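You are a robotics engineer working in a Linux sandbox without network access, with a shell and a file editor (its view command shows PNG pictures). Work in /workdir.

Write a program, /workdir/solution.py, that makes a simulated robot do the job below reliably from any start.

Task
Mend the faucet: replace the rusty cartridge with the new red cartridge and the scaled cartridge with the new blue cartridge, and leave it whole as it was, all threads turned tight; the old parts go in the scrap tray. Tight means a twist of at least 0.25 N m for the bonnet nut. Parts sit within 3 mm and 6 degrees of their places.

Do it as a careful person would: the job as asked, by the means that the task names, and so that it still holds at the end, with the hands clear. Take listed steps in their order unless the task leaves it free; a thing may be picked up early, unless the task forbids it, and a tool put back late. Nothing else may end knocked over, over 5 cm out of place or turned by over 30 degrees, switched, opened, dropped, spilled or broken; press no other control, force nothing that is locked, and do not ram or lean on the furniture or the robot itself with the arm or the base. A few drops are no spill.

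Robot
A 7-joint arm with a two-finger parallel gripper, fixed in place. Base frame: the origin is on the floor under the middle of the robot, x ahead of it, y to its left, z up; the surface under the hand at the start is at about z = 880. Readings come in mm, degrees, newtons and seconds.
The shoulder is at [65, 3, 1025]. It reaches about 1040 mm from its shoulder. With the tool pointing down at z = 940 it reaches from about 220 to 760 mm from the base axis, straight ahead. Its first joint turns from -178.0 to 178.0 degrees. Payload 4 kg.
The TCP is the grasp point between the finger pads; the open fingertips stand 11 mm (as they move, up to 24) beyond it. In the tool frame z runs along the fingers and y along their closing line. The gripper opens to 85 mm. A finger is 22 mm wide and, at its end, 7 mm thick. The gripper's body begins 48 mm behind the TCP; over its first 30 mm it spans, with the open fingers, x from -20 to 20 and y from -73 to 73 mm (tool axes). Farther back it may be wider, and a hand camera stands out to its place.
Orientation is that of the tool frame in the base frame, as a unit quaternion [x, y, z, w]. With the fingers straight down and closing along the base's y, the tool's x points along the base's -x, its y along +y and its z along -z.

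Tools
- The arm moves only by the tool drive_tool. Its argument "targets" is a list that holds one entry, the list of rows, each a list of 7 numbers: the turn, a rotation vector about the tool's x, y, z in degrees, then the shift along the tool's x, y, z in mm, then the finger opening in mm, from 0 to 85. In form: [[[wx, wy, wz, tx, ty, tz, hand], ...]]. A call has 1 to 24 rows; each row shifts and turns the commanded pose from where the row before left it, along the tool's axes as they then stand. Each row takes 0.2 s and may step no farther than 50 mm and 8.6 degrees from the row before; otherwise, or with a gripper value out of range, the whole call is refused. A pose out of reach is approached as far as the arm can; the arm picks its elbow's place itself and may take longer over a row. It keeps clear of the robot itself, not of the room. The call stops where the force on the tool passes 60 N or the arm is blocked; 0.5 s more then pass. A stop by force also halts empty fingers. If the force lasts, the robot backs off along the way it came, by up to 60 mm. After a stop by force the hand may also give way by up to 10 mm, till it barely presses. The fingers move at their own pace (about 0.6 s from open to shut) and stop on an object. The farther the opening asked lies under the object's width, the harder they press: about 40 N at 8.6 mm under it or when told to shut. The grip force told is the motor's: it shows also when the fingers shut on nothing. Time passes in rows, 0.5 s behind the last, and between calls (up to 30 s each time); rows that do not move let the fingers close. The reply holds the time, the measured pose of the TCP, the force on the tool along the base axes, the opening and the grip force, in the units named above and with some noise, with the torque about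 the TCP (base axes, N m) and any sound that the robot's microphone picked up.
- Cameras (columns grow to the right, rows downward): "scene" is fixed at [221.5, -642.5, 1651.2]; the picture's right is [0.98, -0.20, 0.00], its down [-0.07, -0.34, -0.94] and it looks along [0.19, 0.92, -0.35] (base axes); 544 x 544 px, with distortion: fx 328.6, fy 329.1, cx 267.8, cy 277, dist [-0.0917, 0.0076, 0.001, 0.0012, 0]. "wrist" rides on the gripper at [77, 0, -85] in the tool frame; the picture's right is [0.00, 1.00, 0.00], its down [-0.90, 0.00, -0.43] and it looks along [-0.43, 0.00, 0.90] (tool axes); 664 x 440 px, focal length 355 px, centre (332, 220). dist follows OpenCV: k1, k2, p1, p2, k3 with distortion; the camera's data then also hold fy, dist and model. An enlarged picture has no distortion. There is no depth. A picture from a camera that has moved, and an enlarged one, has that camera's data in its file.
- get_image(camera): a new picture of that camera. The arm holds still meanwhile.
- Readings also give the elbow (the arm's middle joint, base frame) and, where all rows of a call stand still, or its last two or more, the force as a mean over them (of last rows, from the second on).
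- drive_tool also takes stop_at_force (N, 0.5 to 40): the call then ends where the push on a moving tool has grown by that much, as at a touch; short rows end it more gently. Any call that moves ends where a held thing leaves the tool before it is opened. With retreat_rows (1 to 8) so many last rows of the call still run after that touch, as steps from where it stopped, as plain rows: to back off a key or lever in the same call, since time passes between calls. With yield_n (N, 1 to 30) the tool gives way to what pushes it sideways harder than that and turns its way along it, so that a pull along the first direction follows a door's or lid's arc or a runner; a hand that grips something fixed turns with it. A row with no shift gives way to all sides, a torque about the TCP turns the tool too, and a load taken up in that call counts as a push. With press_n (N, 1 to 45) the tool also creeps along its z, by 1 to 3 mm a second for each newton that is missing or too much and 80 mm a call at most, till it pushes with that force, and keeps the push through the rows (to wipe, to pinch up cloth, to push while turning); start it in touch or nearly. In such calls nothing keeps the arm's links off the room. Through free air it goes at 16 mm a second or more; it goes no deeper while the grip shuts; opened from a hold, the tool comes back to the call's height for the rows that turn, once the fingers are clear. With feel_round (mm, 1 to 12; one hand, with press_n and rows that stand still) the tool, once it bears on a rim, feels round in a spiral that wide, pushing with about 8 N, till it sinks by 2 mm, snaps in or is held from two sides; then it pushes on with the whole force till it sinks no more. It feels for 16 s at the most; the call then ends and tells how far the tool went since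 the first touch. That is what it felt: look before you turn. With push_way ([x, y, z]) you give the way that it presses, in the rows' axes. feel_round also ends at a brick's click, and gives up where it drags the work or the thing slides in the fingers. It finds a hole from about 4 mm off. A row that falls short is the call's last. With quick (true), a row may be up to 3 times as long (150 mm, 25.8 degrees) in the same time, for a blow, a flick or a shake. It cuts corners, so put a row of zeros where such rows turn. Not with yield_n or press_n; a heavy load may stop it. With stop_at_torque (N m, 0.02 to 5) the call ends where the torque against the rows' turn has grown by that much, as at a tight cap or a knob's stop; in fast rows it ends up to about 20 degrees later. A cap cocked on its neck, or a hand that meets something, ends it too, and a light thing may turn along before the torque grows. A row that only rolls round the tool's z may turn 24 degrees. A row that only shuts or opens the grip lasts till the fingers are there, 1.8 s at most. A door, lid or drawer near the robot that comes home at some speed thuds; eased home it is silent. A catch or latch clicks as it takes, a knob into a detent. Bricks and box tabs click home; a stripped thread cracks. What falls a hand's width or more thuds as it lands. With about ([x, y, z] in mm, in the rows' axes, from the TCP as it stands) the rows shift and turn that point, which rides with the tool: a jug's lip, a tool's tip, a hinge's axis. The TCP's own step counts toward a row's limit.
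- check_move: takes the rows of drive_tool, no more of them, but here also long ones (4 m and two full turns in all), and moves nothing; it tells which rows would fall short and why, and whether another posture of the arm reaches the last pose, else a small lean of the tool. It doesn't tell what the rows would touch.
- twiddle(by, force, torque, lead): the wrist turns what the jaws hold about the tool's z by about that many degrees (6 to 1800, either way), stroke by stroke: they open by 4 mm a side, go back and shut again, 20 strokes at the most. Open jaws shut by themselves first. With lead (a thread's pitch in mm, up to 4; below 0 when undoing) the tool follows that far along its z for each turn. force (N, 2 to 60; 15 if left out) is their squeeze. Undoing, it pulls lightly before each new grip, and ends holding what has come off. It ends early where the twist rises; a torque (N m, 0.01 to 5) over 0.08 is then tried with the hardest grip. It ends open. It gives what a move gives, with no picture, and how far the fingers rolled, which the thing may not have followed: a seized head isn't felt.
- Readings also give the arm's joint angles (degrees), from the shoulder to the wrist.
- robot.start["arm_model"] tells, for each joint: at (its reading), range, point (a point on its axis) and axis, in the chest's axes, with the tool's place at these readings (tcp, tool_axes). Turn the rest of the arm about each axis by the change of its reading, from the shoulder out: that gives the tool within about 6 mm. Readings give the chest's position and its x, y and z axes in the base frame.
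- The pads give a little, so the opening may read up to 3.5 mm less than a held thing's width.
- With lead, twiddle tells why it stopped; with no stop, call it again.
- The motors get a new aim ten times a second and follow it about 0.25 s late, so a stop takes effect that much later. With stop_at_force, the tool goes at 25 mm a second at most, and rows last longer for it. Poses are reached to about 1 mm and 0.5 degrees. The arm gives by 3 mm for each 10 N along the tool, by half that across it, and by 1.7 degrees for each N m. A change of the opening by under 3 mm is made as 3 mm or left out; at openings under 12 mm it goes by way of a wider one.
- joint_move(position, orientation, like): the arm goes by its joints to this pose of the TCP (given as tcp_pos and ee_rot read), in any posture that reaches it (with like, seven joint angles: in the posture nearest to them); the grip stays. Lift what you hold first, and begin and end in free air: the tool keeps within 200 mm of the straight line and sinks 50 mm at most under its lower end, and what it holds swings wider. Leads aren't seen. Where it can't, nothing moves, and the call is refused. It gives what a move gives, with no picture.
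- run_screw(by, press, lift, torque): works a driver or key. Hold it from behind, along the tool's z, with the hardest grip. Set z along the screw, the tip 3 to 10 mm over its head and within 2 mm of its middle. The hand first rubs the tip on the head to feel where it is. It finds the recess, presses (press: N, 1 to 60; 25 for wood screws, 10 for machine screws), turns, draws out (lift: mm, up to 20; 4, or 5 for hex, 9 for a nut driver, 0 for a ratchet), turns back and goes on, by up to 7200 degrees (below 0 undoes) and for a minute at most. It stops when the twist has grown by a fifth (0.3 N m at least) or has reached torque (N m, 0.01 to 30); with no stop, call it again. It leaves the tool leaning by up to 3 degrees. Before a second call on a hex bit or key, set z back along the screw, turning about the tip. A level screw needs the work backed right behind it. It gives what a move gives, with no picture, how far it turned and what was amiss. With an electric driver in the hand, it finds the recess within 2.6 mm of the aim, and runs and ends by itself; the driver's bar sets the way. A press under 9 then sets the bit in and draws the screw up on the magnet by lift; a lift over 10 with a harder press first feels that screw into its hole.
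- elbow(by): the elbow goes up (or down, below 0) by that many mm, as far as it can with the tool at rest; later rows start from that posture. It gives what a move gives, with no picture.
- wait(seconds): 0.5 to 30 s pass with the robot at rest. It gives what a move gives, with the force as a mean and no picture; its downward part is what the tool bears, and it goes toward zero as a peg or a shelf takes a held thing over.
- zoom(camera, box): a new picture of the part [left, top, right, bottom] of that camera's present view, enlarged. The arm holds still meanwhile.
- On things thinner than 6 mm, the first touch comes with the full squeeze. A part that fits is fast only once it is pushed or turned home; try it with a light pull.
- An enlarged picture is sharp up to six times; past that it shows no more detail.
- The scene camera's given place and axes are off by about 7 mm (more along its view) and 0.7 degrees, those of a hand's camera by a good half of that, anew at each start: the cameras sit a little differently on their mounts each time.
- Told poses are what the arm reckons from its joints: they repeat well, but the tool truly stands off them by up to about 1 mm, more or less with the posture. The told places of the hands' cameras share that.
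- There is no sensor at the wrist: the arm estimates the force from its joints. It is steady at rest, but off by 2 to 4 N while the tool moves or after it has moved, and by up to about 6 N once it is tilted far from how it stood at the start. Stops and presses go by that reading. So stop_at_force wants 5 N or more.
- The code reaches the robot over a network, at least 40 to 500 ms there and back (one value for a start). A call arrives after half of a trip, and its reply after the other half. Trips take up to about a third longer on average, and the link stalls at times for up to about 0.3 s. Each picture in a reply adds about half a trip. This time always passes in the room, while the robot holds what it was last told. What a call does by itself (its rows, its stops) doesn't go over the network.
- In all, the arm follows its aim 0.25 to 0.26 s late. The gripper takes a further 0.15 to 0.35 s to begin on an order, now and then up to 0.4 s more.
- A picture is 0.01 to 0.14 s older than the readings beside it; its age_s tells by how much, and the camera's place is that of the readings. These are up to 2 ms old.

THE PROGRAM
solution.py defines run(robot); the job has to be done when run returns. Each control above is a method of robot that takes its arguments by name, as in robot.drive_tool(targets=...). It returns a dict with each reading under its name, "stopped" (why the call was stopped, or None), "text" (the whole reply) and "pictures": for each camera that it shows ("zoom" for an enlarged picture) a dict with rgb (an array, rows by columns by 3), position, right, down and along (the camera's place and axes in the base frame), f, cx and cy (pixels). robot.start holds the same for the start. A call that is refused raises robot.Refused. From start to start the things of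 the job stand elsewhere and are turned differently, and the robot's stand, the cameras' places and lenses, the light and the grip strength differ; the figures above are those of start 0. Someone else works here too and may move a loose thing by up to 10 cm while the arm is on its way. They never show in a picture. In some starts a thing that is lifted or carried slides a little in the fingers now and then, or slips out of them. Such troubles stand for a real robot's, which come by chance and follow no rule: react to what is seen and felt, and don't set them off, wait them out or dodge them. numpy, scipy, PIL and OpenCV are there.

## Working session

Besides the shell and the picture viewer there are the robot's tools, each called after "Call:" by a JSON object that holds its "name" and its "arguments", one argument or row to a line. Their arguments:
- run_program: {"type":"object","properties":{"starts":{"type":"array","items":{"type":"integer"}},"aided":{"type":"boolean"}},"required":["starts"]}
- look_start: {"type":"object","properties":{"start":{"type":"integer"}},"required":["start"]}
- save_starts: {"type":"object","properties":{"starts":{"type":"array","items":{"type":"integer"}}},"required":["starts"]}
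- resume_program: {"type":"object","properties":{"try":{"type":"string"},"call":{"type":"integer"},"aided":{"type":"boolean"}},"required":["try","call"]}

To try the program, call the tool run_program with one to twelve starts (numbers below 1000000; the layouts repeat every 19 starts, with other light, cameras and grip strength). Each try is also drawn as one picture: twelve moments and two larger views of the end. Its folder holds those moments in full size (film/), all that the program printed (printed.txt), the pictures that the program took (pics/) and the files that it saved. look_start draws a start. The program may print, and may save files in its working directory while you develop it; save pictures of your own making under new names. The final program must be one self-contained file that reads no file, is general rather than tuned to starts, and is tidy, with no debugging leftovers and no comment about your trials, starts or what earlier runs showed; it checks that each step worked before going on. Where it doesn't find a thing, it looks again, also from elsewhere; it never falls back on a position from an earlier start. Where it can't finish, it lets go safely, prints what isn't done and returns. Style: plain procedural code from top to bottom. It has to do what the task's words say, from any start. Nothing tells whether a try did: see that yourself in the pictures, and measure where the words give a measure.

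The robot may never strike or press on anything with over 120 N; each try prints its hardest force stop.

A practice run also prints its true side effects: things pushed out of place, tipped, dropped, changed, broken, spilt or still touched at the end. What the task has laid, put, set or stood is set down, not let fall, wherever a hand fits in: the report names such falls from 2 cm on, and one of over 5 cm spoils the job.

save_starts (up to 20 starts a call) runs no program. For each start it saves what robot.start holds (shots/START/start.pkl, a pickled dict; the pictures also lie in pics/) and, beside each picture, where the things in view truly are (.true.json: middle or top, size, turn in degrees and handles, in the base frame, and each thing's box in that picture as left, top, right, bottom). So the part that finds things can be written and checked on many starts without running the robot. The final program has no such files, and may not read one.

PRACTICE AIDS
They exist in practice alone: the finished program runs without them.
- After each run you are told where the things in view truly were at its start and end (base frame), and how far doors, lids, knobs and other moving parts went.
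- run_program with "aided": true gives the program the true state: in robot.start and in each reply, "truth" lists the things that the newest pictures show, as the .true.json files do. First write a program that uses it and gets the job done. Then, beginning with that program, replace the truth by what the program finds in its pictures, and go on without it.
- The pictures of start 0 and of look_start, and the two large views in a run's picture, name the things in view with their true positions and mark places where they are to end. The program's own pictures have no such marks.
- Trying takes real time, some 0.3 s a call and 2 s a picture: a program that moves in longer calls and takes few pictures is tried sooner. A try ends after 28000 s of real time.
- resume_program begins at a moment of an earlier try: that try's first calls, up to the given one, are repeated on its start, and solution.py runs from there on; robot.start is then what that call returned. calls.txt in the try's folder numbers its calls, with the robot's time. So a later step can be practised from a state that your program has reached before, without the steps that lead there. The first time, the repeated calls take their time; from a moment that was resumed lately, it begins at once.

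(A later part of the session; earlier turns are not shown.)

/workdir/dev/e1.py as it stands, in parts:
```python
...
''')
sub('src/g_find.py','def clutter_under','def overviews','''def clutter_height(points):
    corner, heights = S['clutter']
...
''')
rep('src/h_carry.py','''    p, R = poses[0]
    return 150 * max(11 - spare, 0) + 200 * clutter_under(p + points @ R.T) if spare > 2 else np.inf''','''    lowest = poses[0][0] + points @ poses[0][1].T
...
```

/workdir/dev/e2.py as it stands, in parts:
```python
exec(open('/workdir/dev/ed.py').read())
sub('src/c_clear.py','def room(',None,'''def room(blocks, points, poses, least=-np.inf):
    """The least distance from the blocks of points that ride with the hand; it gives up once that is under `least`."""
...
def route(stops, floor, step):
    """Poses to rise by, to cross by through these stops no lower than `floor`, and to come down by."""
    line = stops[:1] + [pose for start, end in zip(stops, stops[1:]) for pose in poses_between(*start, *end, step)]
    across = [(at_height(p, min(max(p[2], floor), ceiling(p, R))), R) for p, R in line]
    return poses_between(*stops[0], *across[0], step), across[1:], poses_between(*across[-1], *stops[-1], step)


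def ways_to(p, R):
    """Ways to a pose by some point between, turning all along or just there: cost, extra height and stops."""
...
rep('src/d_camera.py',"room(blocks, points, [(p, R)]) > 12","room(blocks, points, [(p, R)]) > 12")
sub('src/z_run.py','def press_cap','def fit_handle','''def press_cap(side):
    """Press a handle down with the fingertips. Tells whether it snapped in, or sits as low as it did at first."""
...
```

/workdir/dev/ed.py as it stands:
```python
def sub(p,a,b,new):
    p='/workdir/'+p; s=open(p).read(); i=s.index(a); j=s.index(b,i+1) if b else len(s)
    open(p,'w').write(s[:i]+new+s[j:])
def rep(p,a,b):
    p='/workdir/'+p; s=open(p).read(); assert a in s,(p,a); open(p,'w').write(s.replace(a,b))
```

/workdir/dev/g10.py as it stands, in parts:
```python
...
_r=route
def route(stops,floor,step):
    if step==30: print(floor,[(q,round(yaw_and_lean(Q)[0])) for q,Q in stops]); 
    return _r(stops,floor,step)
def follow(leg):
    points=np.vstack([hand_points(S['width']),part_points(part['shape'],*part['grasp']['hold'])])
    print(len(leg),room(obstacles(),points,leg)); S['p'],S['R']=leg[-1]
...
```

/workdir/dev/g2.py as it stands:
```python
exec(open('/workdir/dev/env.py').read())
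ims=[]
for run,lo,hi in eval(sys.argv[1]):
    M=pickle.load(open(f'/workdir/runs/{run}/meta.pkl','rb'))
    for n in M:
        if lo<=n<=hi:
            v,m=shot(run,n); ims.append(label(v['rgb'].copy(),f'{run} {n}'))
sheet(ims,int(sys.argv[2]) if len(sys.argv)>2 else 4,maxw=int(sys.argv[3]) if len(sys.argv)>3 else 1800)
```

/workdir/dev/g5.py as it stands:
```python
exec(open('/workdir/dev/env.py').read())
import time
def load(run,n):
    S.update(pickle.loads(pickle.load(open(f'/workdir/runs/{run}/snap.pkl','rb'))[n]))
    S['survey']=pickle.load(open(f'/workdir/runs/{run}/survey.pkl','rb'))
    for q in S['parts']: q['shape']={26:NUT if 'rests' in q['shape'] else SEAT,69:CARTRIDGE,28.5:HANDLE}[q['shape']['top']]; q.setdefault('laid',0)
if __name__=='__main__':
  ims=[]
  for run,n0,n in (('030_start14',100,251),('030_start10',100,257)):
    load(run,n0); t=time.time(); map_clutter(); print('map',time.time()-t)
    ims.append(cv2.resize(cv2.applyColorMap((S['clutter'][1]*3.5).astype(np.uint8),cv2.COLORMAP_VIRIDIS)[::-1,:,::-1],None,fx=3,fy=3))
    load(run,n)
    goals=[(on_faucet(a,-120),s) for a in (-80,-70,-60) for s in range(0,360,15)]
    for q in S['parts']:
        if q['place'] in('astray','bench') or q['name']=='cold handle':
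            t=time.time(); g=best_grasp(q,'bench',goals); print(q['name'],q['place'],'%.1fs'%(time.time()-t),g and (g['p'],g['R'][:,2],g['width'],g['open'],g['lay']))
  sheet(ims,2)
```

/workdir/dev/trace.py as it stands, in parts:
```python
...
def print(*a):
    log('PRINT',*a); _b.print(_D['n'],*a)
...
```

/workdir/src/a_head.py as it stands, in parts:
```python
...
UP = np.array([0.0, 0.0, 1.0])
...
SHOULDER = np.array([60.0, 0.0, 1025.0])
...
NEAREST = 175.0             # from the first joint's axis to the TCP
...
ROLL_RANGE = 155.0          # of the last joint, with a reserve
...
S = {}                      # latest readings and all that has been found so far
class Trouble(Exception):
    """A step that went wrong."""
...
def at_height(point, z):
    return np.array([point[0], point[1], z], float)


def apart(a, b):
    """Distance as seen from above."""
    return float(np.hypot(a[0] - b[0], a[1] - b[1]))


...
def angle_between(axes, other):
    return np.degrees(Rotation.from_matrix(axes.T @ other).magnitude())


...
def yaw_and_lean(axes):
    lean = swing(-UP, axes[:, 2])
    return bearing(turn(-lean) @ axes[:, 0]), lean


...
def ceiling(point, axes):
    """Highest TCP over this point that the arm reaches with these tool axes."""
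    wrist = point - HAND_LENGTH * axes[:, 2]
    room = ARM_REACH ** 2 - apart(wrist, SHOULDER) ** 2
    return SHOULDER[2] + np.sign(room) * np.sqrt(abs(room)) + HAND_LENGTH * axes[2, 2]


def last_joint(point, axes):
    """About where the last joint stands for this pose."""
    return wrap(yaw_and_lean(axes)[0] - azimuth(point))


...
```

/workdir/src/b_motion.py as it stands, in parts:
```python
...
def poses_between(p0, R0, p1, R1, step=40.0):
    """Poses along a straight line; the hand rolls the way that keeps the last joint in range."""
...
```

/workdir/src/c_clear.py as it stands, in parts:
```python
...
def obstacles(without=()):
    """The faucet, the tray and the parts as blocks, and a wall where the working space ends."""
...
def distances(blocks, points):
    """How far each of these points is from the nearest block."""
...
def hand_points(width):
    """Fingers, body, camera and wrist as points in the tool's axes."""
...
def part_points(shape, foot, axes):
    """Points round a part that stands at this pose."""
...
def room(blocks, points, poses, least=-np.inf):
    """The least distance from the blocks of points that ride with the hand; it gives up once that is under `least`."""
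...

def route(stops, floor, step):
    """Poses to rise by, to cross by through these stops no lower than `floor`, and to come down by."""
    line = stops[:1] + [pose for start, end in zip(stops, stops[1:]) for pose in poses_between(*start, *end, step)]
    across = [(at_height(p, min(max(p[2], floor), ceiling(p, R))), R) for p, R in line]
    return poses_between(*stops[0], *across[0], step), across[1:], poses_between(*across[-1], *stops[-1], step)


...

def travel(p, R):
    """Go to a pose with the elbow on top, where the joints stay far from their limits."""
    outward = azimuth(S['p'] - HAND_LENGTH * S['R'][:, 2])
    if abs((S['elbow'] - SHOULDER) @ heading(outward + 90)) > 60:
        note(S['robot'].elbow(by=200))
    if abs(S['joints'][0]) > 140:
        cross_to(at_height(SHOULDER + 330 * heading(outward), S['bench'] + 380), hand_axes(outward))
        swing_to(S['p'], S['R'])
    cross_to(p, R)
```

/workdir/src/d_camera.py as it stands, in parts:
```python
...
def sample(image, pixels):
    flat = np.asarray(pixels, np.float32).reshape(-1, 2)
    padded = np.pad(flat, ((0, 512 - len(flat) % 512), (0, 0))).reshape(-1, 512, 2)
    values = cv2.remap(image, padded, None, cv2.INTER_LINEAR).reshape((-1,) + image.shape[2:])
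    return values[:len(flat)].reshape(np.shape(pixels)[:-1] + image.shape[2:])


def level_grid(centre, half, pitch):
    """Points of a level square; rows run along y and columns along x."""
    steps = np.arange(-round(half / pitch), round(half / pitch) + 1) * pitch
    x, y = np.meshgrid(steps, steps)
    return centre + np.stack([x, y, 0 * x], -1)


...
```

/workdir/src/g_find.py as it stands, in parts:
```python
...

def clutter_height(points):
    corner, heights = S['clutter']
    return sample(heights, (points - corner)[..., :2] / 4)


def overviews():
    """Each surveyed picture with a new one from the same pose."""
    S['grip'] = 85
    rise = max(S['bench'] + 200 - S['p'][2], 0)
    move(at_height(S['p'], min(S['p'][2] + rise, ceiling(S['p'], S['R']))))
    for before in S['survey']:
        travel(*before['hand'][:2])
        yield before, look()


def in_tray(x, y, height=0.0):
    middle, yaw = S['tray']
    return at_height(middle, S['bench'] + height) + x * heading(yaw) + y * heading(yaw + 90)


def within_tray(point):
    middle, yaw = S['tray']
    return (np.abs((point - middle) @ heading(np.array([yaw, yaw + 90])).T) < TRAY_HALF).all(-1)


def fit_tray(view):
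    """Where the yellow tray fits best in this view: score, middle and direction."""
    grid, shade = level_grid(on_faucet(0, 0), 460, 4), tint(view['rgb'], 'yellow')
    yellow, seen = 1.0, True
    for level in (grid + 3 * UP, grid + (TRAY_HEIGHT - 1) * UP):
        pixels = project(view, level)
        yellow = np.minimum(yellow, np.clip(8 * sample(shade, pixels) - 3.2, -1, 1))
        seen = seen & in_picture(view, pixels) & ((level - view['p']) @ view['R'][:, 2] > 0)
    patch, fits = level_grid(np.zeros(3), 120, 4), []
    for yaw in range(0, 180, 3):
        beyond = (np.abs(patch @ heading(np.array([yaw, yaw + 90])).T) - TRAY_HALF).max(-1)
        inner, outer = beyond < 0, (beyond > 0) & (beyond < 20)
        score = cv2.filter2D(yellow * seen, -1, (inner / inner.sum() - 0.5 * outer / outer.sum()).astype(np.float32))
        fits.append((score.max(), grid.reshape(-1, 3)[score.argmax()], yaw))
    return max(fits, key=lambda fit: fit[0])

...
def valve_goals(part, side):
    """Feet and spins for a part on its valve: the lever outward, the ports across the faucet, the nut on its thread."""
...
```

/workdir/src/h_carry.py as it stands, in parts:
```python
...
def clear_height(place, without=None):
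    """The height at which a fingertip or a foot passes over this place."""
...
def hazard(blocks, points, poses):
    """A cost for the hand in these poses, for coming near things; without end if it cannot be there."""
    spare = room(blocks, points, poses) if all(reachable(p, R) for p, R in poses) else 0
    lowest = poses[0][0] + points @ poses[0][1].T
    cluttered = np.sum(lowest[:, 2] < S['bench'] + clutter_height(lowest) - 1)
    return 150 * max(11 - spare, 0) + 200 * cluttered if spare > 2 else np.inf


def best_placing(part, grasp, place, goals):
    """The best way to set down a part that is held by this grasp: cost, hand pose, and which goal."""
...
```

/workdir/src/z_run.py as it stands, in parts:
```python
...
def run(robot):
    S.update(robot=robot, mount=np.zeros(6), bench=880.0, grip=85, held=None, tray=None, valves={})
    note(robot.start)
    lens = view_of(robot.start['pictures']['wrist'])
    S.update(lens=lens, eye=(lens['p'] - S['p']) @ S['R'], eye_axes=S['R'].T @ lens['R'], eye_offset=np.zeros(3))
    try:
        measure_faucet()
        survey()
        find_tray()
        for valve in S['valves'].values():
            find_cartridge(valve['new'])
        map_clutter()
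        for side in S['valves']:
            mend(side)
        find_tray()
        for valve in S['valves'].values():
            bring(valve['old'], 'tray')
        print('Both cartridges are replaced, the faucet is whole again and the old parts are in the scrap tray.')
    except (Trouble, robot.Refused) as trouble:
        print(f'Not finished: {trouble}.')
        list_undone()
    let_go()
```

```bash
cd /workdir; cat > dev/g11.py <<'E'
__name__='x'
exec(open('/workdir/dev/g5.py').read())
run='032_start18'
load(run,267); S['clutter']=pickle.load(open(f'runs/{run}/clutter.pkl','rb'))
part=S['held']; S['p']=S['p']+14*UP
goals=valve_goals(part,'hot')
c,p,R,goal=best_placing(part,part['grasp'],'hot',goals); p=p+(clear_height('hot')-goal[0][2])*UP
points=np.vstack([hand_points(S['width']),part_points(part['shape'],*part['grasp']['hold'])]); blocks=obstacles()
print(room(blocks,points,[(S['p'],S['R'])]),room(blocks,points,[(p,R)]))
for z in range(0,90,10): print(z,'%.1f'%room(blocks,points,[(S['p']+z*UP,S['R'])]),end='; ')
print()
res=[]
for cost,rise,stops in ways_to(p,R)[:400]:
    poses=sum(route(stops,1020.4+rise,14),[]); r=[room(blocks,points,[q]) for q in poses]; k=int(np.argmin(r))
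    q,Q=poses[k]; d=distances(blocks,q+points@Q.T)
    res.append((r[k],cost,rise,len(stops),stops[1][0].round(),q.round(),round(yaw_and_lean(Q)[0]),points[d.argmin()],min(x[0][2] for x in poses)))
for x in sorted(res,key=lambda x:-x[0])[:8]: print(x)
E
python3 dev/g11.py | sed 's/np.float64//g; s/array//g'
```

```text
6.9790449142456055 15.0
0 7.0; 10 7.0; 20 7.0; 30 7.0; 40 4.9; 50 2.6; 60 2.6; 70 2.6; 80 2.6; 
(2.635862350463867, (60.0), 0, 3, ([ 539.,  446., 1000.]), ([ 496.,  446., 1020.]), 114, ([-19.  , -29.27, -14.06]), (968.4))
(2.635862350463867, (84.8528137423857), 0, 3, ([ 599.,  446., 1000.]), ([ 496.,  446., 1020.]), 114, ([-19.  , -29.27, -14.06]), (823.8428170425893))
(2.635862350463867, (105.0), 30, 3, ([ 539.,  446., 1000.]), ([ 496.,  446., 1023.]), 114, ([-19.  , -29.27, -14.06]), (968.873670834811))
(2.635862350463867, (120.0), 0, 3, ([ 539.,  506., 1000.]), ([ 496.,  446., 1020.]), 114, ([-19.  , -29.27, -14.06]), (842.1987642534987))
(2.635862350463867, (129.8528137423857), 30, 3, ([ 599.,  446., 1000.]), ([ 496.,  446., 1023.]), 114, ([-19.  , -29.27, -14.06]), (823.8428170425893))
(2.635862350463867, (134.16407864998737), 0, 3, ([ 479.,  506., 1000.]), ([ 496.,  446., 1020.]), 114, ([-19.  , -29.27, -14.06]), (968.4))
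(2.635862350463867, (150.0), 60, 3, ([ 539.,  446., 1000.]), ([ 496.,  446., 1023.]), 114, ([-19.  , -29.27, -14.06]), (968.873670834811))
(2.635862350463867, (165.0), 30, 3, ([ 539.,  506., 1000.]), ([ 496.,  446., 1023.]), 114, ([-19.  , -29.27, -14.06]), (842.1987642534987))
```

```bash
cd /workdir; cat > dev/e3.py <<'E'
exec(open('/workdir/dev/ed.py').read())
sub('src/c_clear.py','def route(','def travel(','''def clutter_height(points):
    """How high other people's things stand on the bench at these points."""
    corner, heights = S['clutter']
    return sample(heights, (points - corner)[..., :2] / 4)


def cluttered(points, p, R):
    """How many of the points that ride with the hand are as low as the things under them."""
    points = p + points @ R.T
    return np.sum(points[:, 2] < S['bench'] + clutter_height(points) - 1)


def route(stops, floor, slanting, step):
    """Poses to rise by, to cross by through these stops no lower than `floor`, and to come down by."""
    line = stops[:1] + [pose for start, end in zip(stops, stops[1:]) for pose in poses_between(*start, *end, step)]
    across = []
    for p, R in line:
        ramps = [end[2] + 0.6 * apart(p, end) for end, _ in (stops[0], stops[-1]) if slanting]
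        across.append((at_height(p, min(max(p[2], min([floor] + ramps)), ceiling(p, R))), R))
    return poses_between(*stops[0], *across[0], step), across[1:], poses_between(*across[-1], *stops[-1], step)


def ways_to(p, R, floor):
    """Ways to a pose by some point between, turning all along or just there, each with a cost."""
    start, goal = (S['p'], S['R']), (p, R)
    line = [start] + poses_between(*start, *goal, 14)
    middle, halfway = line[len(line) // 2]
    ways = []
    for shift in level_grid(np.zeros(3), 180, 60).reshape(-1, 3):
        via = middle + shift
        for extra, turns in ((0, [(via, halfway)]), (150, [(via, S['R']), (via, R)])):
            if all(abs(last_joint(*stop)) <= ROLL_RANGE + 5 for stop in turns) or not (extra or shift.any()):
                ways += [(extra + np.linalg.norm(shift) + 1.5 * rise + 250 * slanting, ([start, *turns, goal], floor + rise, slanting))
                         for rise in range(0, 211, 30) for slanting in (False, True)]
    return sorted(ways, key=lambda way: way[0])


def cross_to(p, R):
    """Go to a pose by the lowest way that is clear, with whatever the hand holds."""
    points = hand_points(S['width'] if S['held'] else max(S['width'], S['grip']))
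    if S['held']:
        points = np.vstack([points, part_points(S['held']['shape'], *S['held']['grasp']['hold'])])
    blocks = obstacles()
    wanted = min(15, room(blocks, points, [(S['p'], S['R']), (p, R)]) - 1)
    floor = S['bench'] + 80 - min((points @ R[2]).min(), (points @ S['R'][2]).min())
    if apart(p, S['p']) < 5 and angle_between(R, S['R']) < 15:
        floor = S['bench']
    lowest, merit, best = min(p[2], S['p'][2], floor) - 1, -np.inf, None
    for cost, way in ways_to(p, R, floor):
        if wanted - cost / 100 <= merit:
            break
        poses = sum(route(*way, 14), [])
        if all(apart(q, SHOULDER) > NEAREST - 15 and q[2] > lowest for q, _ in poses):
            least = max(merit + cost / 100, min(wanted, 2))
            spare = min(room(blocks, points, poses[::4] + poses, least), wanted)
            if spare >= least and not (way[2] and any(cluttered(points, *pose) for pose in poses)):
                merit, best = spare - cost / 100, way
    if not best:
        raise Trouble('there is no clear way for the hand')
    for leg in route(*best, 30):
        if np.linalg.norm(leg[-1][0] - S['p']) > 1 or angle_between(leg[-1][1], S['R']) > 0.5:
            follow(leg)
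            if np.linalg.norm(leg[-1][0] - S['p']) > 6:
                raise Trouble('the hand was held up on its way')


''')
sub('src/g_find.py','def clutter_height','def overviews','')
rep('src/h_carry.py','''    lowest = poses[0][0] + points @ poses[0][1].T
    cluttered = np.sum(lowest[:, 2] < S['bench'] + clutter_height(lowest) - 1)
    return 150 * max(11 - spare, 0) + 200 * cluttered if spare > 2 else np.inf''','''    return 150 * max(11 - spare, 0) + 200 * cluttered(points, *poses[0]) if spare > 2 else np.inf''')
rep('src/z_run.py',"tray=None, valves={})","tray=None, valves={},\n             clutter=(np.zeros(3), np.zeros((2, 2), np.float32)))")
rep('dev/g10.py',"def route(stops,floor,step):\n    if step==30: print(floor,","def route(stops,floor,sl,step):\n    if step==30: print(floor,sl,")
rep('dev/g10.py',"_r(stops,floor,step)","_r(stops,floor,sl,step)")
E
python3 dev/e3.py; ./build.sh dev/trace.py; python3 dev/g10.py
```

```text
1772 solution.py
1020.4003149678623 False [(array([496.1, 446.1, 955.4]), 114), (array([ 538.85,  445.56, 1000.4 ]), 37), (array([ 581.6 ,  325.02, 1045.4 ]), -40)]
3 2.635862350463867
22 4.528980255126953
1.1411616802215576
1021.4023797014632 False [(array([ 581.6 ,  325.02, 1045.4 ]), -40), (array([ 526.8 ,  255.  , 1010.21]), -19), (array([479.83, 194.99, 980.05]), 0)]
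7 6.1663818359375
2 0.5720057487487793
0.03921175003051758
```

Call:
{"name": "run_program", "arguments": {
  "starts": [0,9,11,13,16,17,18],
  "aided": true
}}

```text
start 0: the program ran to its end; ended at 1263 s after 820 calls; force stops 0; side effects: none; picture: runs/034_start0/film.png
truly, at the start (base frame, mm): red cartridge middle [368.0, 52.0, 915.0], turned 35.0 degrees; blue cartridge middle [291.0, 80.0, 915.0], turned 96.0 degrees; bonnet nut middle [532.0, 175.0, 970.0], turned -180.0 degrees; hot lever handle middle [553.0, 175.0, 1009.0], turned -180.0 degrees; bonnet nut middle [328.0, 175.0, 970.0], turned -180.0 degrees; cold lever handle middle [307.0, 175.0, 1009.0], turned -180.0 degrees; faucet scrap top [717.0, 168.0, 884.0], turned -172.0 degrees; faucet stand middle [430.0, 190.0, 985.0], turned -180.0 degrees; copper pipe piece middle [377.0, -100.0, 887.0], turned 94.0 degrees; copper pipe piece middle [308.0, -120.0, 887.0], turned 83.0 degrees; tool battery middle [545.0, -125.0, 910.0], turned -17.0 degrees
truly, at the end (base frame, mm): bonnet nut middle [532.0, 175.0, 970.0], turned 161.0 degrees; hot lever handle middle [553.0, 175.0, 1009.0], turned 180.0 degrees; bonnet nut middle [328.0, 175.0, 970.0], turned -175.0 degrees; cold lever handle middle [307.0, 175.0, 1010.0], turned -180.0 degrees; rusty cartridge middle [705.0, 129.0, 919.0], turned 180.0 degrees; scaled cartridge middle [697.0, 201.0, 919.0], turned 117.0 degrees; faucet scrap top [717.0, 168.0, 884.0], turned -172.0 degrees; scrap tray middle [717.0, 168.0, 895.0], turned -172.0 degrees; faucet stand middle [430.0, 190.0, 985.0], turned 180.0 degrees; copper coupling middle [746.0, -25.0, 896.0], turned 25.0 degrees; drain drawer middle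 [554.0, 176.0, 761.0], slid to 0.0 (shut 0.0, open 344.0); thread tape spool middle [847.0, -39.0, 888.0], turned 63.0 degrees; tool battery middle [545.0, -125.0, 910.0], turned -17.0 degrees; faucet leaflet middle [1021.0, 206.0, 1013.0], turned -179.0 degrees; tool battery middle [670.0, -150.0, 910.0], turned 9.0 degrees; trap washer middle [943.0, -21.0, 882.0], turned -60.0 degrees
truly, parts that move: drain drawer slides from 0 (shut) to 344 (open) mm: 0 at the start, 0 to 0 on the way, 0 at the end
819 Both cartridges are replaced, the faucet is whole again and the old parts are in the scrap tray.

start 9: the program ran to its end; ended at 1263 s after 798 calls; force stops 0; side effects: none; picture: runs/034_start9/film.png
truly, at the start (base frame, mm): red cartridge middle [400.0, -252.0, 915.0], turned -135.0 degrees; blue cartridge middle [242.0, -482.0, 915.0], turned 17.0 degrees; bonnet nut middle [375.0, -532.0, 970.0], turned 90.0 degrees; hot lever handle middle [375.0, -553.0, 1009.0], turned 90.0 degrees; bonnet nut middle [375.0, -328.0, 970.0], turned 90.0 degrees; cold lever handle middle [375.0, -307.0, 1009.0], turned 90.0 degrees; faucet scrap top [342.0, -663.0, 884.0], turned 95.0 degrees; faucet stand middle [390.0, -430.0, 985.0], turned 90.0 degrees
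truly, at the end (base frame, mm): bonnet nut middle [375.0, -532.0, 970.0], turned 106.0 degrees; hot lever handle middle [375.0, -553.0, 1009.0], turned 89.0 degrees; bonnet nut middle [375.0, -329.0, 970.0], turned 147.0 degrees; cold lever handle middle [375.0, -307.0, 1009.0], turned 90.0 degrees; rusty cartridge middle [306.0, -653.0, 919.0], turned 123.0 degrees; scaled cartridge middle [375.0, -666.0, 919.0], turned -60.0 degrees; faucet scrap top [342.0, -663.0, 884.0], turned 95.0 degrees; scrap tray middle [342.0, -663.0, 895.0], turned 95.0 degrees; faucet stand middle [390.0, -430.0, 985.0], turned 90.0 degrees; copper coupling middle [175.0, -746.0, 896.0], turned -65.0 degrees; tool battery middle [75.0, -545.0, 910.0], turned -107.0 degrees; thread tape spool middle [161.0, -848.0, 888.0], turned -27.0 degrees; tool battery middle [50.0, -670.0, 910.0], turned -81.0 degrees; faucet leaflet middle [374.0, -977.0, 1013.0], turned 90.0 degrees; trap washer middle [179.0, -943.0, 882.0], turned -150.0 degrees; copper pipe piece middle [100.0, -377.0, 887.0], turned 4.0 degrees
truly, parts that move: drain drawer slides from 0 (shut) to 344 (open) mm: 0 at the start, 0 to 0 on the way, 0 at the end
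797 Both cartridges are replaced, the faucet is whole again and the old parts are in the scrap tray.

start 11: the program ran to its end; ended at 1015 s after 685 calls; force stops 0; side effects: none; picture: runs/034_start11/film.png
truly, at the start (base frame, mm): red cartridge middle [389.0, 55.0, 915.0], turned -128.0 degrees; blue cartridge middle [406.0, 111.0, 915.0], turned 20.0 degrees; bonnet nut middle [570.0, -181.0, 970.0], turned 135.0 degrees; hot lever handle middle [586.0, -197.0, 1009.0], turned 135.0 degrees; bonnet nut middle [427.0, -38.0, 970.0], turned 135.0 degrees; cold lever handle middle [411.0, -22.0, 1009.0], turned 135.0 degrees; faucet scrap top [687.0, -270.0, 884.0], turned 139.0 degrees; faucet stand middle [509.0, -98.0, 985.0], turned 135.0 degrees; copper pipe piece middle [267.0, -267.0, 887.0], turned 49.0 degrees; copper pipe piece middle [203.0, -232.0, 887.0], turned 38.0 degrees
truly, at the end (base frame, mm): red cartridge middle [570.0, -181.0, 979.0], turned 136.0 degrees; blue cartridge middle [406.0, 111.0, 915.0], turned 20.0 degrees; bonnet nut middle [570.0, -181.0, 970.0], turned 139.0 degrees; hot lever handle middle [586.0, -197.0, 1009.0], turned 135.0 degrees; bonnet nut middle [400.0, -181.0, 893.0], turned 141.0 degrees; cold lever handle middle [333.0, -105.0, 894.0], turned 119.0 degrees; rusty cartridge middle [649.0, -284.0, 919.0], turned 120.0 degrees; scaled cartridge middle [696.0, -231.0, 919.0], turned 119.0 degrees; faucet scrap top [687.0, -270.0, 884.0], turned 139.0 degrees; scrap tray middle [687.0, -270.0, 895.0], turned 139.0 degrees; faucet stand middle [509.0, -99.0, 985.0], turned 135.0 degrees; drain drawer middle [587.0, -196.0, 761.0], slid to 0.0 (shut 0.0, open 344.0); copper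 coupling middle [581.0, -474.0, 896.0], turned -20.0 degrees; faucet leaflet middle [868.0, -507.0, 1013.0], turned 130.0 degrees; thread tape spool middle [643.0, -556.0, 888.0], turned 18.0 degrees; tool battery middle [368.0, -403.0, 910.0], turned -62.0 degrees
truly, parts that move: drain drawer slides from 0 (shut) to 344 (open) mm: 0 at the start, 0 to 0 on the way, 0 at the end
578 Trying again: the scrap tray has moved.
589 Trying again: the scrap tray has moved.
596 Trying again: the scrap tray has moved.
606 Trying again: the scrap tray has moved.
616 Trying again: the scrap tray has moved.
625 Trying again: the scrap tray has moved.
633 Trying again: the scrap tray has moved.
644 Trying again: the scrap tray has moved.
654 Trying again: the scrap tray has moved.
662 Trying again: the scrap tray has moved.
671 Trying again: the scrap tray has moved.
680 Trying again: the scrap tray has moved.
680 Not finished: the scaled cartridge could not be brought to its place.
680 The scaled cartridge is not in its place.
680 The blue cartridge is not in its place.
680 The cold bonnet nut is not in its place.
680 The cold handle is not in its place.

start 13: the program ran to its end; ended at 1208 s after 827 calls; force stops 0; side effects: none; picture: runs/034_start13/film.png
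truly, at the start (base frame, mm): red cartridge middle [409.0, 41.0, 915.0], turned -32.0 degrees; blue cartridge middle [254.0, -111.0, 915.0], turned 128.0 degrees; bonnet nut middle [570.0, -252.0, 970.0], turned 135.0 degrees; hot lever handle middle [586.0, -267.0, 1009.0], turned 135.0 degrees; bonnet nut middle [427.0, -108.0, 970.0], turned 135.0 degrees; cold lever handle middle [411.0, -93.0, 1009.0], turned 135.0 degrees; rusty cartridge middle [570.0, -252.0, 979.0], turned 135.0 degrees; faucet scrap top [685.0, -375.0, 884.0], turned 154.0 degrees; faucet stand middle [509.0, -169.0, 985.0], turned 135.0 degrees; copper pipe piece middle [267.0, -337.0, 887.0], turned 49.0 degrees; copper pipe piece middle [204.0, -303.0, 887.0], turned 38.0 degrees
truly, at the end (base frame, mm): red cartridge middle [571.0, -252.0, 979.0], turned -44.0 degrees; bonnet nut middle [570.0, -252.0, 970.0], turned 145.0 degrees; hot lever handle middle [586.0, -267.0, 1009.0], turned 135.0 degrees; bonnet nut middle [427.0, -108.0, 970.0], turned 141.0 degrees; cold lever handle middle [411.0, -93.0, 1010.0], turned 135.0 degrees; rusty cartridge middle [682.0, -340.0, 919.0], turned 100.0 degrees; scaled cartridge middle [651.0, -400.0, 919.0], turned 119.0 degrees; faucet scrap top [685.0, -375.0, 884.0], turned 154.0 degrees; scrap tray middle [685.0, -375.0, 895.0], turned 154.0 degrees; copper coupling middle [581.0, -545.0, 896.0], turned -20.0 degrees; faucet stand middle [510.0, -169.0, 985.0], turned 135.0 degrees; thread tape spool middle [643.0, -627.0, 888.0], turned 18.0 degrees; tool battery middle [368.0, -474.0, 910.0], turned -62.0 degrees; tool battery middle [439.0, -580.0, 910.0], turned -36.0 degrees; thirty amp fuse middle [530.0, -660.0, 887.0],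 turned -13.0 degrees; trap washer middle [723.0, -681.0, 882.0], turned -105.0 degrees
truly, parts that move: drain drawer slides from 0 (shut) to 344 (open) mm: 0 at the start, 0 to 0 on the way, 0 at the end; tape drawer slides from 0 (shut) to 344 (open) mm: 0 at the start, 0 to 0 on the way, 0 at the end
826 Both cartridges are replaced, the faucet is whole again and the old parts are in the scrap tray.

start 16: the program ran to its end; ended at 1237 s after 813 calls; force stops 0; side effects: none; picture: runs/034_start16/film.png
truly, at the start (base frame, mm): red cartridge middle [198.0, 361.0, 915.0], turned -57.0 degrees; blue cartridge middle [245.0, 144.0, 915.0], turned 136.0 degrees; bonnet nut middle [532.0, 275.0, 970.0], turned -180.0 degrees; hot lever handle middle [553.0, 275.0, 1009.0], turned -180.0 degrees; bonnet nut middle [328.0, 275.0, 970.0], turned -180.0 degrees; cold lever handle middle [307.0, 275.0, 1009.0], turned -180.0 degrees; faucet scrap top [657.0, 271.0, 884.0], turned -176.0 degrees; faucet stand middle [430.0, 290.0, 985.0], turned -180.0 degrees; copper pipe piece middle [308.0, -20.0, 887.0], turned 83.0 degrees; copper pipe piece middle [377.0, 0.0, 887.0], turned 94.0 degrees
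truly, at the end (base frame, mm): red cartridge middle [532.0, 275.0, 979.0], turned 179.0 degrees; bonnet nut middle [532.0, 275.0, 970.0], turned -170.0 degrees; hot lever handle middle [553.0, 275.0, 1009.0], turned 179.0 degrees; bonnet nut middle [328.0, 275.0, 970.0], turned -153.0 degrees; cold lever handle middle [307.0, 275.0, 1009.0], turned -179.0 degrees; rusty cartridge middle [644.0, 234.0, 919.0], turned 180.0 degrees; scaled cartridge middle [637.0, 304.0, 919.0], turned 160.0 degrees; faucet scrap top [657.0, 271.0, 884.0], turned -176.0 degrees; scrap tray middle [657.0, 271.0, 895.0], turned -176.0 degrees; faucet stand middle [430.0, 291.0, 985.0], turned -180.0 degrees; copper coupling middle [746.0, 75.0, 896.0], turned 25.0 degrees; thread tape spool middle [847.0, 61.0, 888.0], turned 63.0 degrees; tool battery middle [545.0, -25.0, 910.0], turned -17.0 degrees; tool battery middle [670.0, -50.0, 910.0], turned 9.0 degrees; faucet leaflet middle [1021.0, 254.0, 1013.0], turned -180.0 degrees; thirty amp fuse middle [791.0, -42.0, 887.0], turned 32.0 degrees
truly, parts that move: drain drawer slides from 0 (shut) to 344 (open) mm: 0 at the start, 0 to 0 on the way, 0 at the end
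812 Both cartridges are replaced, the faucet is whole again and the old parts are in the scrap tray.

start 17: the program ran to its end; ended at 1344 s after 798 calls; force stops 0; side effects: none; picture: runs/034_start17/film.png
truly, at the start (base frame, mm): red cartridge middle [313.0, 189.0, 915.0], turned 13.0 degrees; blue cartridge middle [200.0, 207.0, 915.0], turned 178.0 degrees; bonnet nut middle [394.0, 429.0, 970.0], turned -135.0 degrees; hot lever handle middle [409.0, 444.0, 1009.0], turned -135.0 degrees; bonnet nut middle [250.0, 285.0, 970.0], turned -135.0 degrees; cold lever handle middle [235.0, 270.0, 1009.0], turned -135.0 degrees; faucet scrap top [526.0, 502.0, 884.0], turned -160.0 degrees; copper pipe piece middle [444.0, 62.0, 887.0], turned 128.0 degrees; copper pipe piece middle [479.0, 125.0, 887.0], turned 139.0 degrees; tool battery middle [615.0, 226.0, 910.0], turned 28.0 degrees; faucet stand middle [311.0, 368.0, 985.0], turned -135.0 degrees
truly, at the end (base frame, mm): bonnet nut middle [394.0, 429.0, 970.0], turned -127.0 degrees; hot lever handle middle [409.0, 444.0, 1009.0], turned -136.0 degrees; bonnet nut middle [250.0, 285.0, 970.0], turned -129.0 degrees; cold lever handle middle [234.0, 270.0, 1010.0], turned -136.0 degrees; rusty cartridge middle [524.0, 461.0, 919.0], turned -140.0 degrees; scaled cartridge middle [502.0, 529.0, 919.0], turned -161.0 degrees; faucet scrap top [526.0, 502.0, 884.0], turned -160.0 degrees; scrap tray middle [526.0, 502.0, 895.0], turned -160.0 degrees; faucet stand middle [311.0, 368.0, 985.0], turned -135.0 degrees; copper coupling middle [687.0, 439.0, 896.0], turned 70.0 degrees; drain drawer middle [409.0, 445.0, 761.0], slid to 0.0 (shut 0.0, open 344.0); thread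 tape spool middle [768.0, 501.0, 888.0], turned 108.0 degrees; tool battery middle [615.0, 226.0, 910.0], turned 28.0 degrees; faucet leaflet middle [732.0, 743.0, 1013.0], turned -131.0 degrees; copper pipe piece middle [479.0, 125.0, 887.0], turned 139.0 degrees
truly, parts that move: drain drawer slides from 0 (shut) to 344 (open) mm: 0 at the start, 0 to 0 on the way, 0 at the end; tape drawer slides from 0 (shut) to 344 (open) mm: 0 at the start, 0 to 0 on the way, 0 at the end
797 Both cartridges are replaced, the faucet is whole again and the old parts are in the scrap tray.

start 18: the program ran to its end; ended at 425 s after 261 calls; force stops 0; side effects: none; picture: runs/034_start18/film.png
truly, at the start (base frame, mm): red cartridge middle [497.0, 446.0, 915.0], turned -26.0 degrees; blue cartridge middle [506.0, 204.0, 915.0], turned -36.0 degrees; bonnet nut middle [582.0, 325.0, 970.0], turned -180.0 degrees; hot lever handle middle [603.0, 325.0, 1009.0], turned -180.0 degrees; bonnet nut middle [378.0, 325.0, 970.0], turned -180.0 degrees; cold lever handle middle [357.0, 325.0, 1009.0], turned -180.0 degrees; faucet scrap top [733.0, 319.0, 884.0], turned 153.0 degrees
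truly, at the end (base frame, mm): red cartridge middle [496.0, 446.0, 915.0], turned -25.0 degrees; blue cartridge middle [506.0, 204.0, 915.0], turned -36.0 degrees; hot lever handle middle [611.0, 200.0, 894.0], turned 165.0 degrees; bonnet nut middle [378.0, 325.0, 970.0], turned -180.0 degrees; cold lever handle middle [357.0, 325.0, 1009.0], turned 180.0 degrees; rusty cartridge middle [699.0, 293.0, 919.0], turned 159.0 degrees; scaled cartridge middle [378.0, 325.0, 979.0], turned -180.0 degrees; faucet scrap top [733.0, 319.0, 884.0], turned 153.0 degrees; faucet stand middle [480.0, 340.0, 985.0], turned 180.0 degrees; scrap tray middle [733.0, 319.0, 895.0], turned 153.0 degrees; drain drawer middle [604.0, 326.0, 761.0], slid to 0.0 (shut 0.0, open 344.0); copper pipe piece middle [427.0, 50.0, 887.0], turned 94.0 degrees; tape drawer middle [604.0, 326.0, 636.0], slid to 0.0 (shut 0.0, open 344.0); tool battery middle [595.0, 25.0, 910.0], turned -17.0 degrees
truly, parts that move: drain drawer slides from 0 (shut) to 344 (open) mm: 0 at the start, 0 to 0 on the way, 0 at the end; tape drawer slides from 0 (shut) to 344 (open) mm: 0 at the start, 0 to 0 on the way, 0 at the end
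256 Trying again: there is no clear way for the hand.
256 Trying again: there is no clear way for the hand.
256 Trying again: there is no clear way for the hand.
256 Trying again: there is no clear way for the hand.
256 Trying again: there is no clear way for the hand.
256 Trying again: there is no clear way for the hand.
256 Trying again: there is no clear way for the hand.
256 Trying again: there is no clear way for the hand.
256 Trying again: there is no clear way for the hand.
256 Trying again: there is no clear way for the hand.
256 Trying again: there is no clear way for the hand.
256 Trying again: there is no clear way for the hand.
256 Not finished: the red cartridge could not be brought to its place.
256 The red cartridge is not in its place.
256 The hot bonnet nut is not in its place.
256 The hot handle is not in its place.
256 The scaled cartridge is not in its place.
256 The blue cartridge is not in its place.
```

```bash
cd /workdir; grep -E "^ *(56[0-9]|57[0-9]|58[0-9]) " runs/034_start11/log.txt | grep -E "tray|slid|travel" | sed -E 's/ +/ /g' | cut -c1-170; echo; grep -E "^ *(24[3-9]|25[0-6]) " runs/034_start18/log.txt | sed -E 's/ +/ /g' | cut -c1-200 | head -12; python3 dev/g2.py "[('034_start11',574,590)]"
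```

```text
 561 888 travel [ 425.64 -37.28 1054.2 ] ax55.2/12.0 -> None err 0.9 j [ 3. 5. 21. 102. -14. 71. 77.] drift 16 
 570 899 put_down scaled cartridge tray [72]
 573 906 travel [ 696.22 -230.36 985.8 ] ax40.0/11.7 -> None err 0.6 j [-17. 53. 27. 37. -33. 90. 72.] drift 13 
 577 909 has_slid scaled cartridge -> False hold [-12.23 0. 60.37] pitch 11.7 | p [ 696. -230.39 985.88] ax39.7/12.0 T[697.0, -231.0, 958.0] yaw119.0 tilt0 z[924.0, 993.0
 578 909 fit_tray {} -> (0.42048246 [ 717.64 -252.9 880.2 ] 0) 
 578 909 !! put_down Trouble('the scrap tray has moved')
 578 909 PRINT Trying again: the scrap tray has moved.
 578 909 find_tray
 581 913 travel [ 664.51 -223.91 1070.18] ax45.7/15.0 -> None err 1.4 j [ -6. 38. 32. 54. -21. 78. 76.] drift 11 
 582 913 fit_tray {} -> (1.0175556 [ 685.64 -268.9 880.2 ] 138) 
 582 913 put_down scaled cartridge tray [72]
 584 916 travel [ 696.22 -230.36 985.8 ] ax40.0/11.7 -> None err 0.6 j [-17. 53. 27. 37. -32. 89. 73.] drift 13 
 588 919 has_slid scaled cartridge -> False hold [-12.23 0. 60.37] pitch 11.7 | p [ 696. -230.96 985.75] ax40.0/11.8 T[697.0, -231.0, 958.0] yaw119.0 tilt0 z[923.0, 993.0
 589 919 fit_tray {} -> (0.4204348 [ 717.64 -252.9 880.2 ] 0) 
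 589 919 !! put_down Trouble('the scrap tray has moved')
 589 919 PRINT Trying again: the scrap tray has moved.
 589 919 find_tray

 243 371 find_ports red cartridge -> None spin 64.0 T[497.0, 446.0, 915.0] yaw-26.0 tilt0 z[880.0, 949.0] 
 243 371 best_grasp red cartridge hot (([581.2 325.14 944.35] 90.08) ([581.2 325.14 944.35] -89.92)) -> {} p [496.42 445.84 941.85] z [ 0.08 -0.19 -0.98] yaw 114 w 9.6/27 lay False 
 243 371 pick_up red cartridge {}
 245 375 travel [496.42 445.84 990.35] ax114.0/12.0 -> None err 0.9 j [49. 53. -6. 34. 15. 98. 62.] drift -6 
 246 375 fit_nearby {} {} [496.42 445.84 880.35] ax64.0/0.0 6 -> (0.82 [496.5 445.74 880.35] ax64.0/0.0) 
 246 375 sight red cartridge 6 -> ([496.5 445.74 880.35] ax64.0/0.0) T[497.0, 446.0, 915.0] yaw-26.0 tilt0 z[880.0, 949.0] 
 250 382 feel_to [496.5 445.74 941.85] ax114.0/12.0 -> True at [496.6 445.7 941. ] F [1.1 1. 1.1] 
 256 388 pick_up -> {} 
 256 388 put_down red cartridge hot (([581.2 325.14 944.35] 90.08) ([581.2 325.14 944.35] -89.92))
 256 388 !! travel Trouble('there is no clear way for the hand')
 256 388 !! put_down Trouble('there is no clear way for the hand')
 256 388 PRINT Trying again: there is no clear way for the hand.
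```

View /workdir/v/z.png

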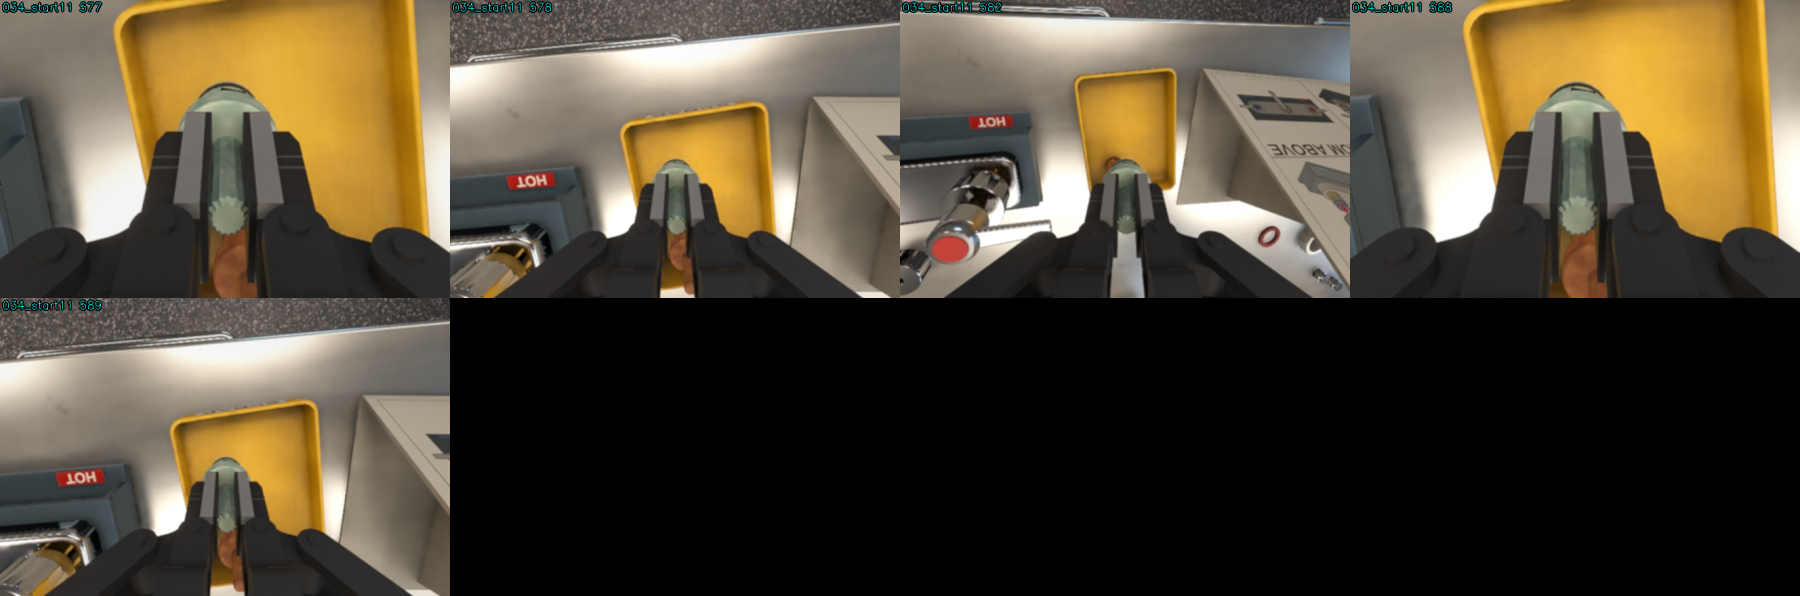

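```bash
cd /workdir; cat > dev/g11.py <<'E'
__name__='x'
exec(open('/workdir/dev/g5.py').read())
run='034_start18'
load(run,256); S['clutter']=pickle.load(open(f'runs/{run}/clutter.pkl','rb'))
part=S['held']; print(S['p'])
goals=valve_goals(part,'hot')
c,p,R,goal=best_placing(part,part['grasp'],'hot',goals); p=p+(clear_height('hot')-goal[0][2])*UP
points=np.vstack([hand_points(S['width']),part_points(part['shape'],*part['grasp']['hold'])]); blocks=obstacles()
print(room(blocks,points,[(S['p'],S['R'])]),room(blocks,points,[(p,R)]))
res=[]
for cost,way in ways_to(p,R,1020.4)[:700]:
    poses=sum(route(*way,14),[]); r=[room(blocks,points,[q]) for q in poses]; k=int(np.argmin(r))
    q,Q=poses[k]; d=distances(blocks,q+points@Q.T)
    res.append((round(r[k],1),round(cost),way[1:],len(way[0]),way[0][1][0].round(),q.round(),round(yaw_and_lean(Q)[0]),points[d.argmin()],round(min(x[0][2] for x in poses)),sum(cluttered(points,*x) for x in poses)))
for x in sorted(res,key=lambda x:-x[0]+100*(x[-2]<950))[:8]: print(x)
E
python3 dev/g11.py | sed 's/np.float64//g; s/array//g; s/np.int64//'
```

```text
[496.5 445.5 955.7]Traceback (most recent call last):
  File "/workdir/dev/g11.py", line 6, in <module>
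    goals=valve_goals(part,'hot')
  File "<string>", line 1260, in valve_goals
TypeError: 'NoneType' object is not subscriptable
```

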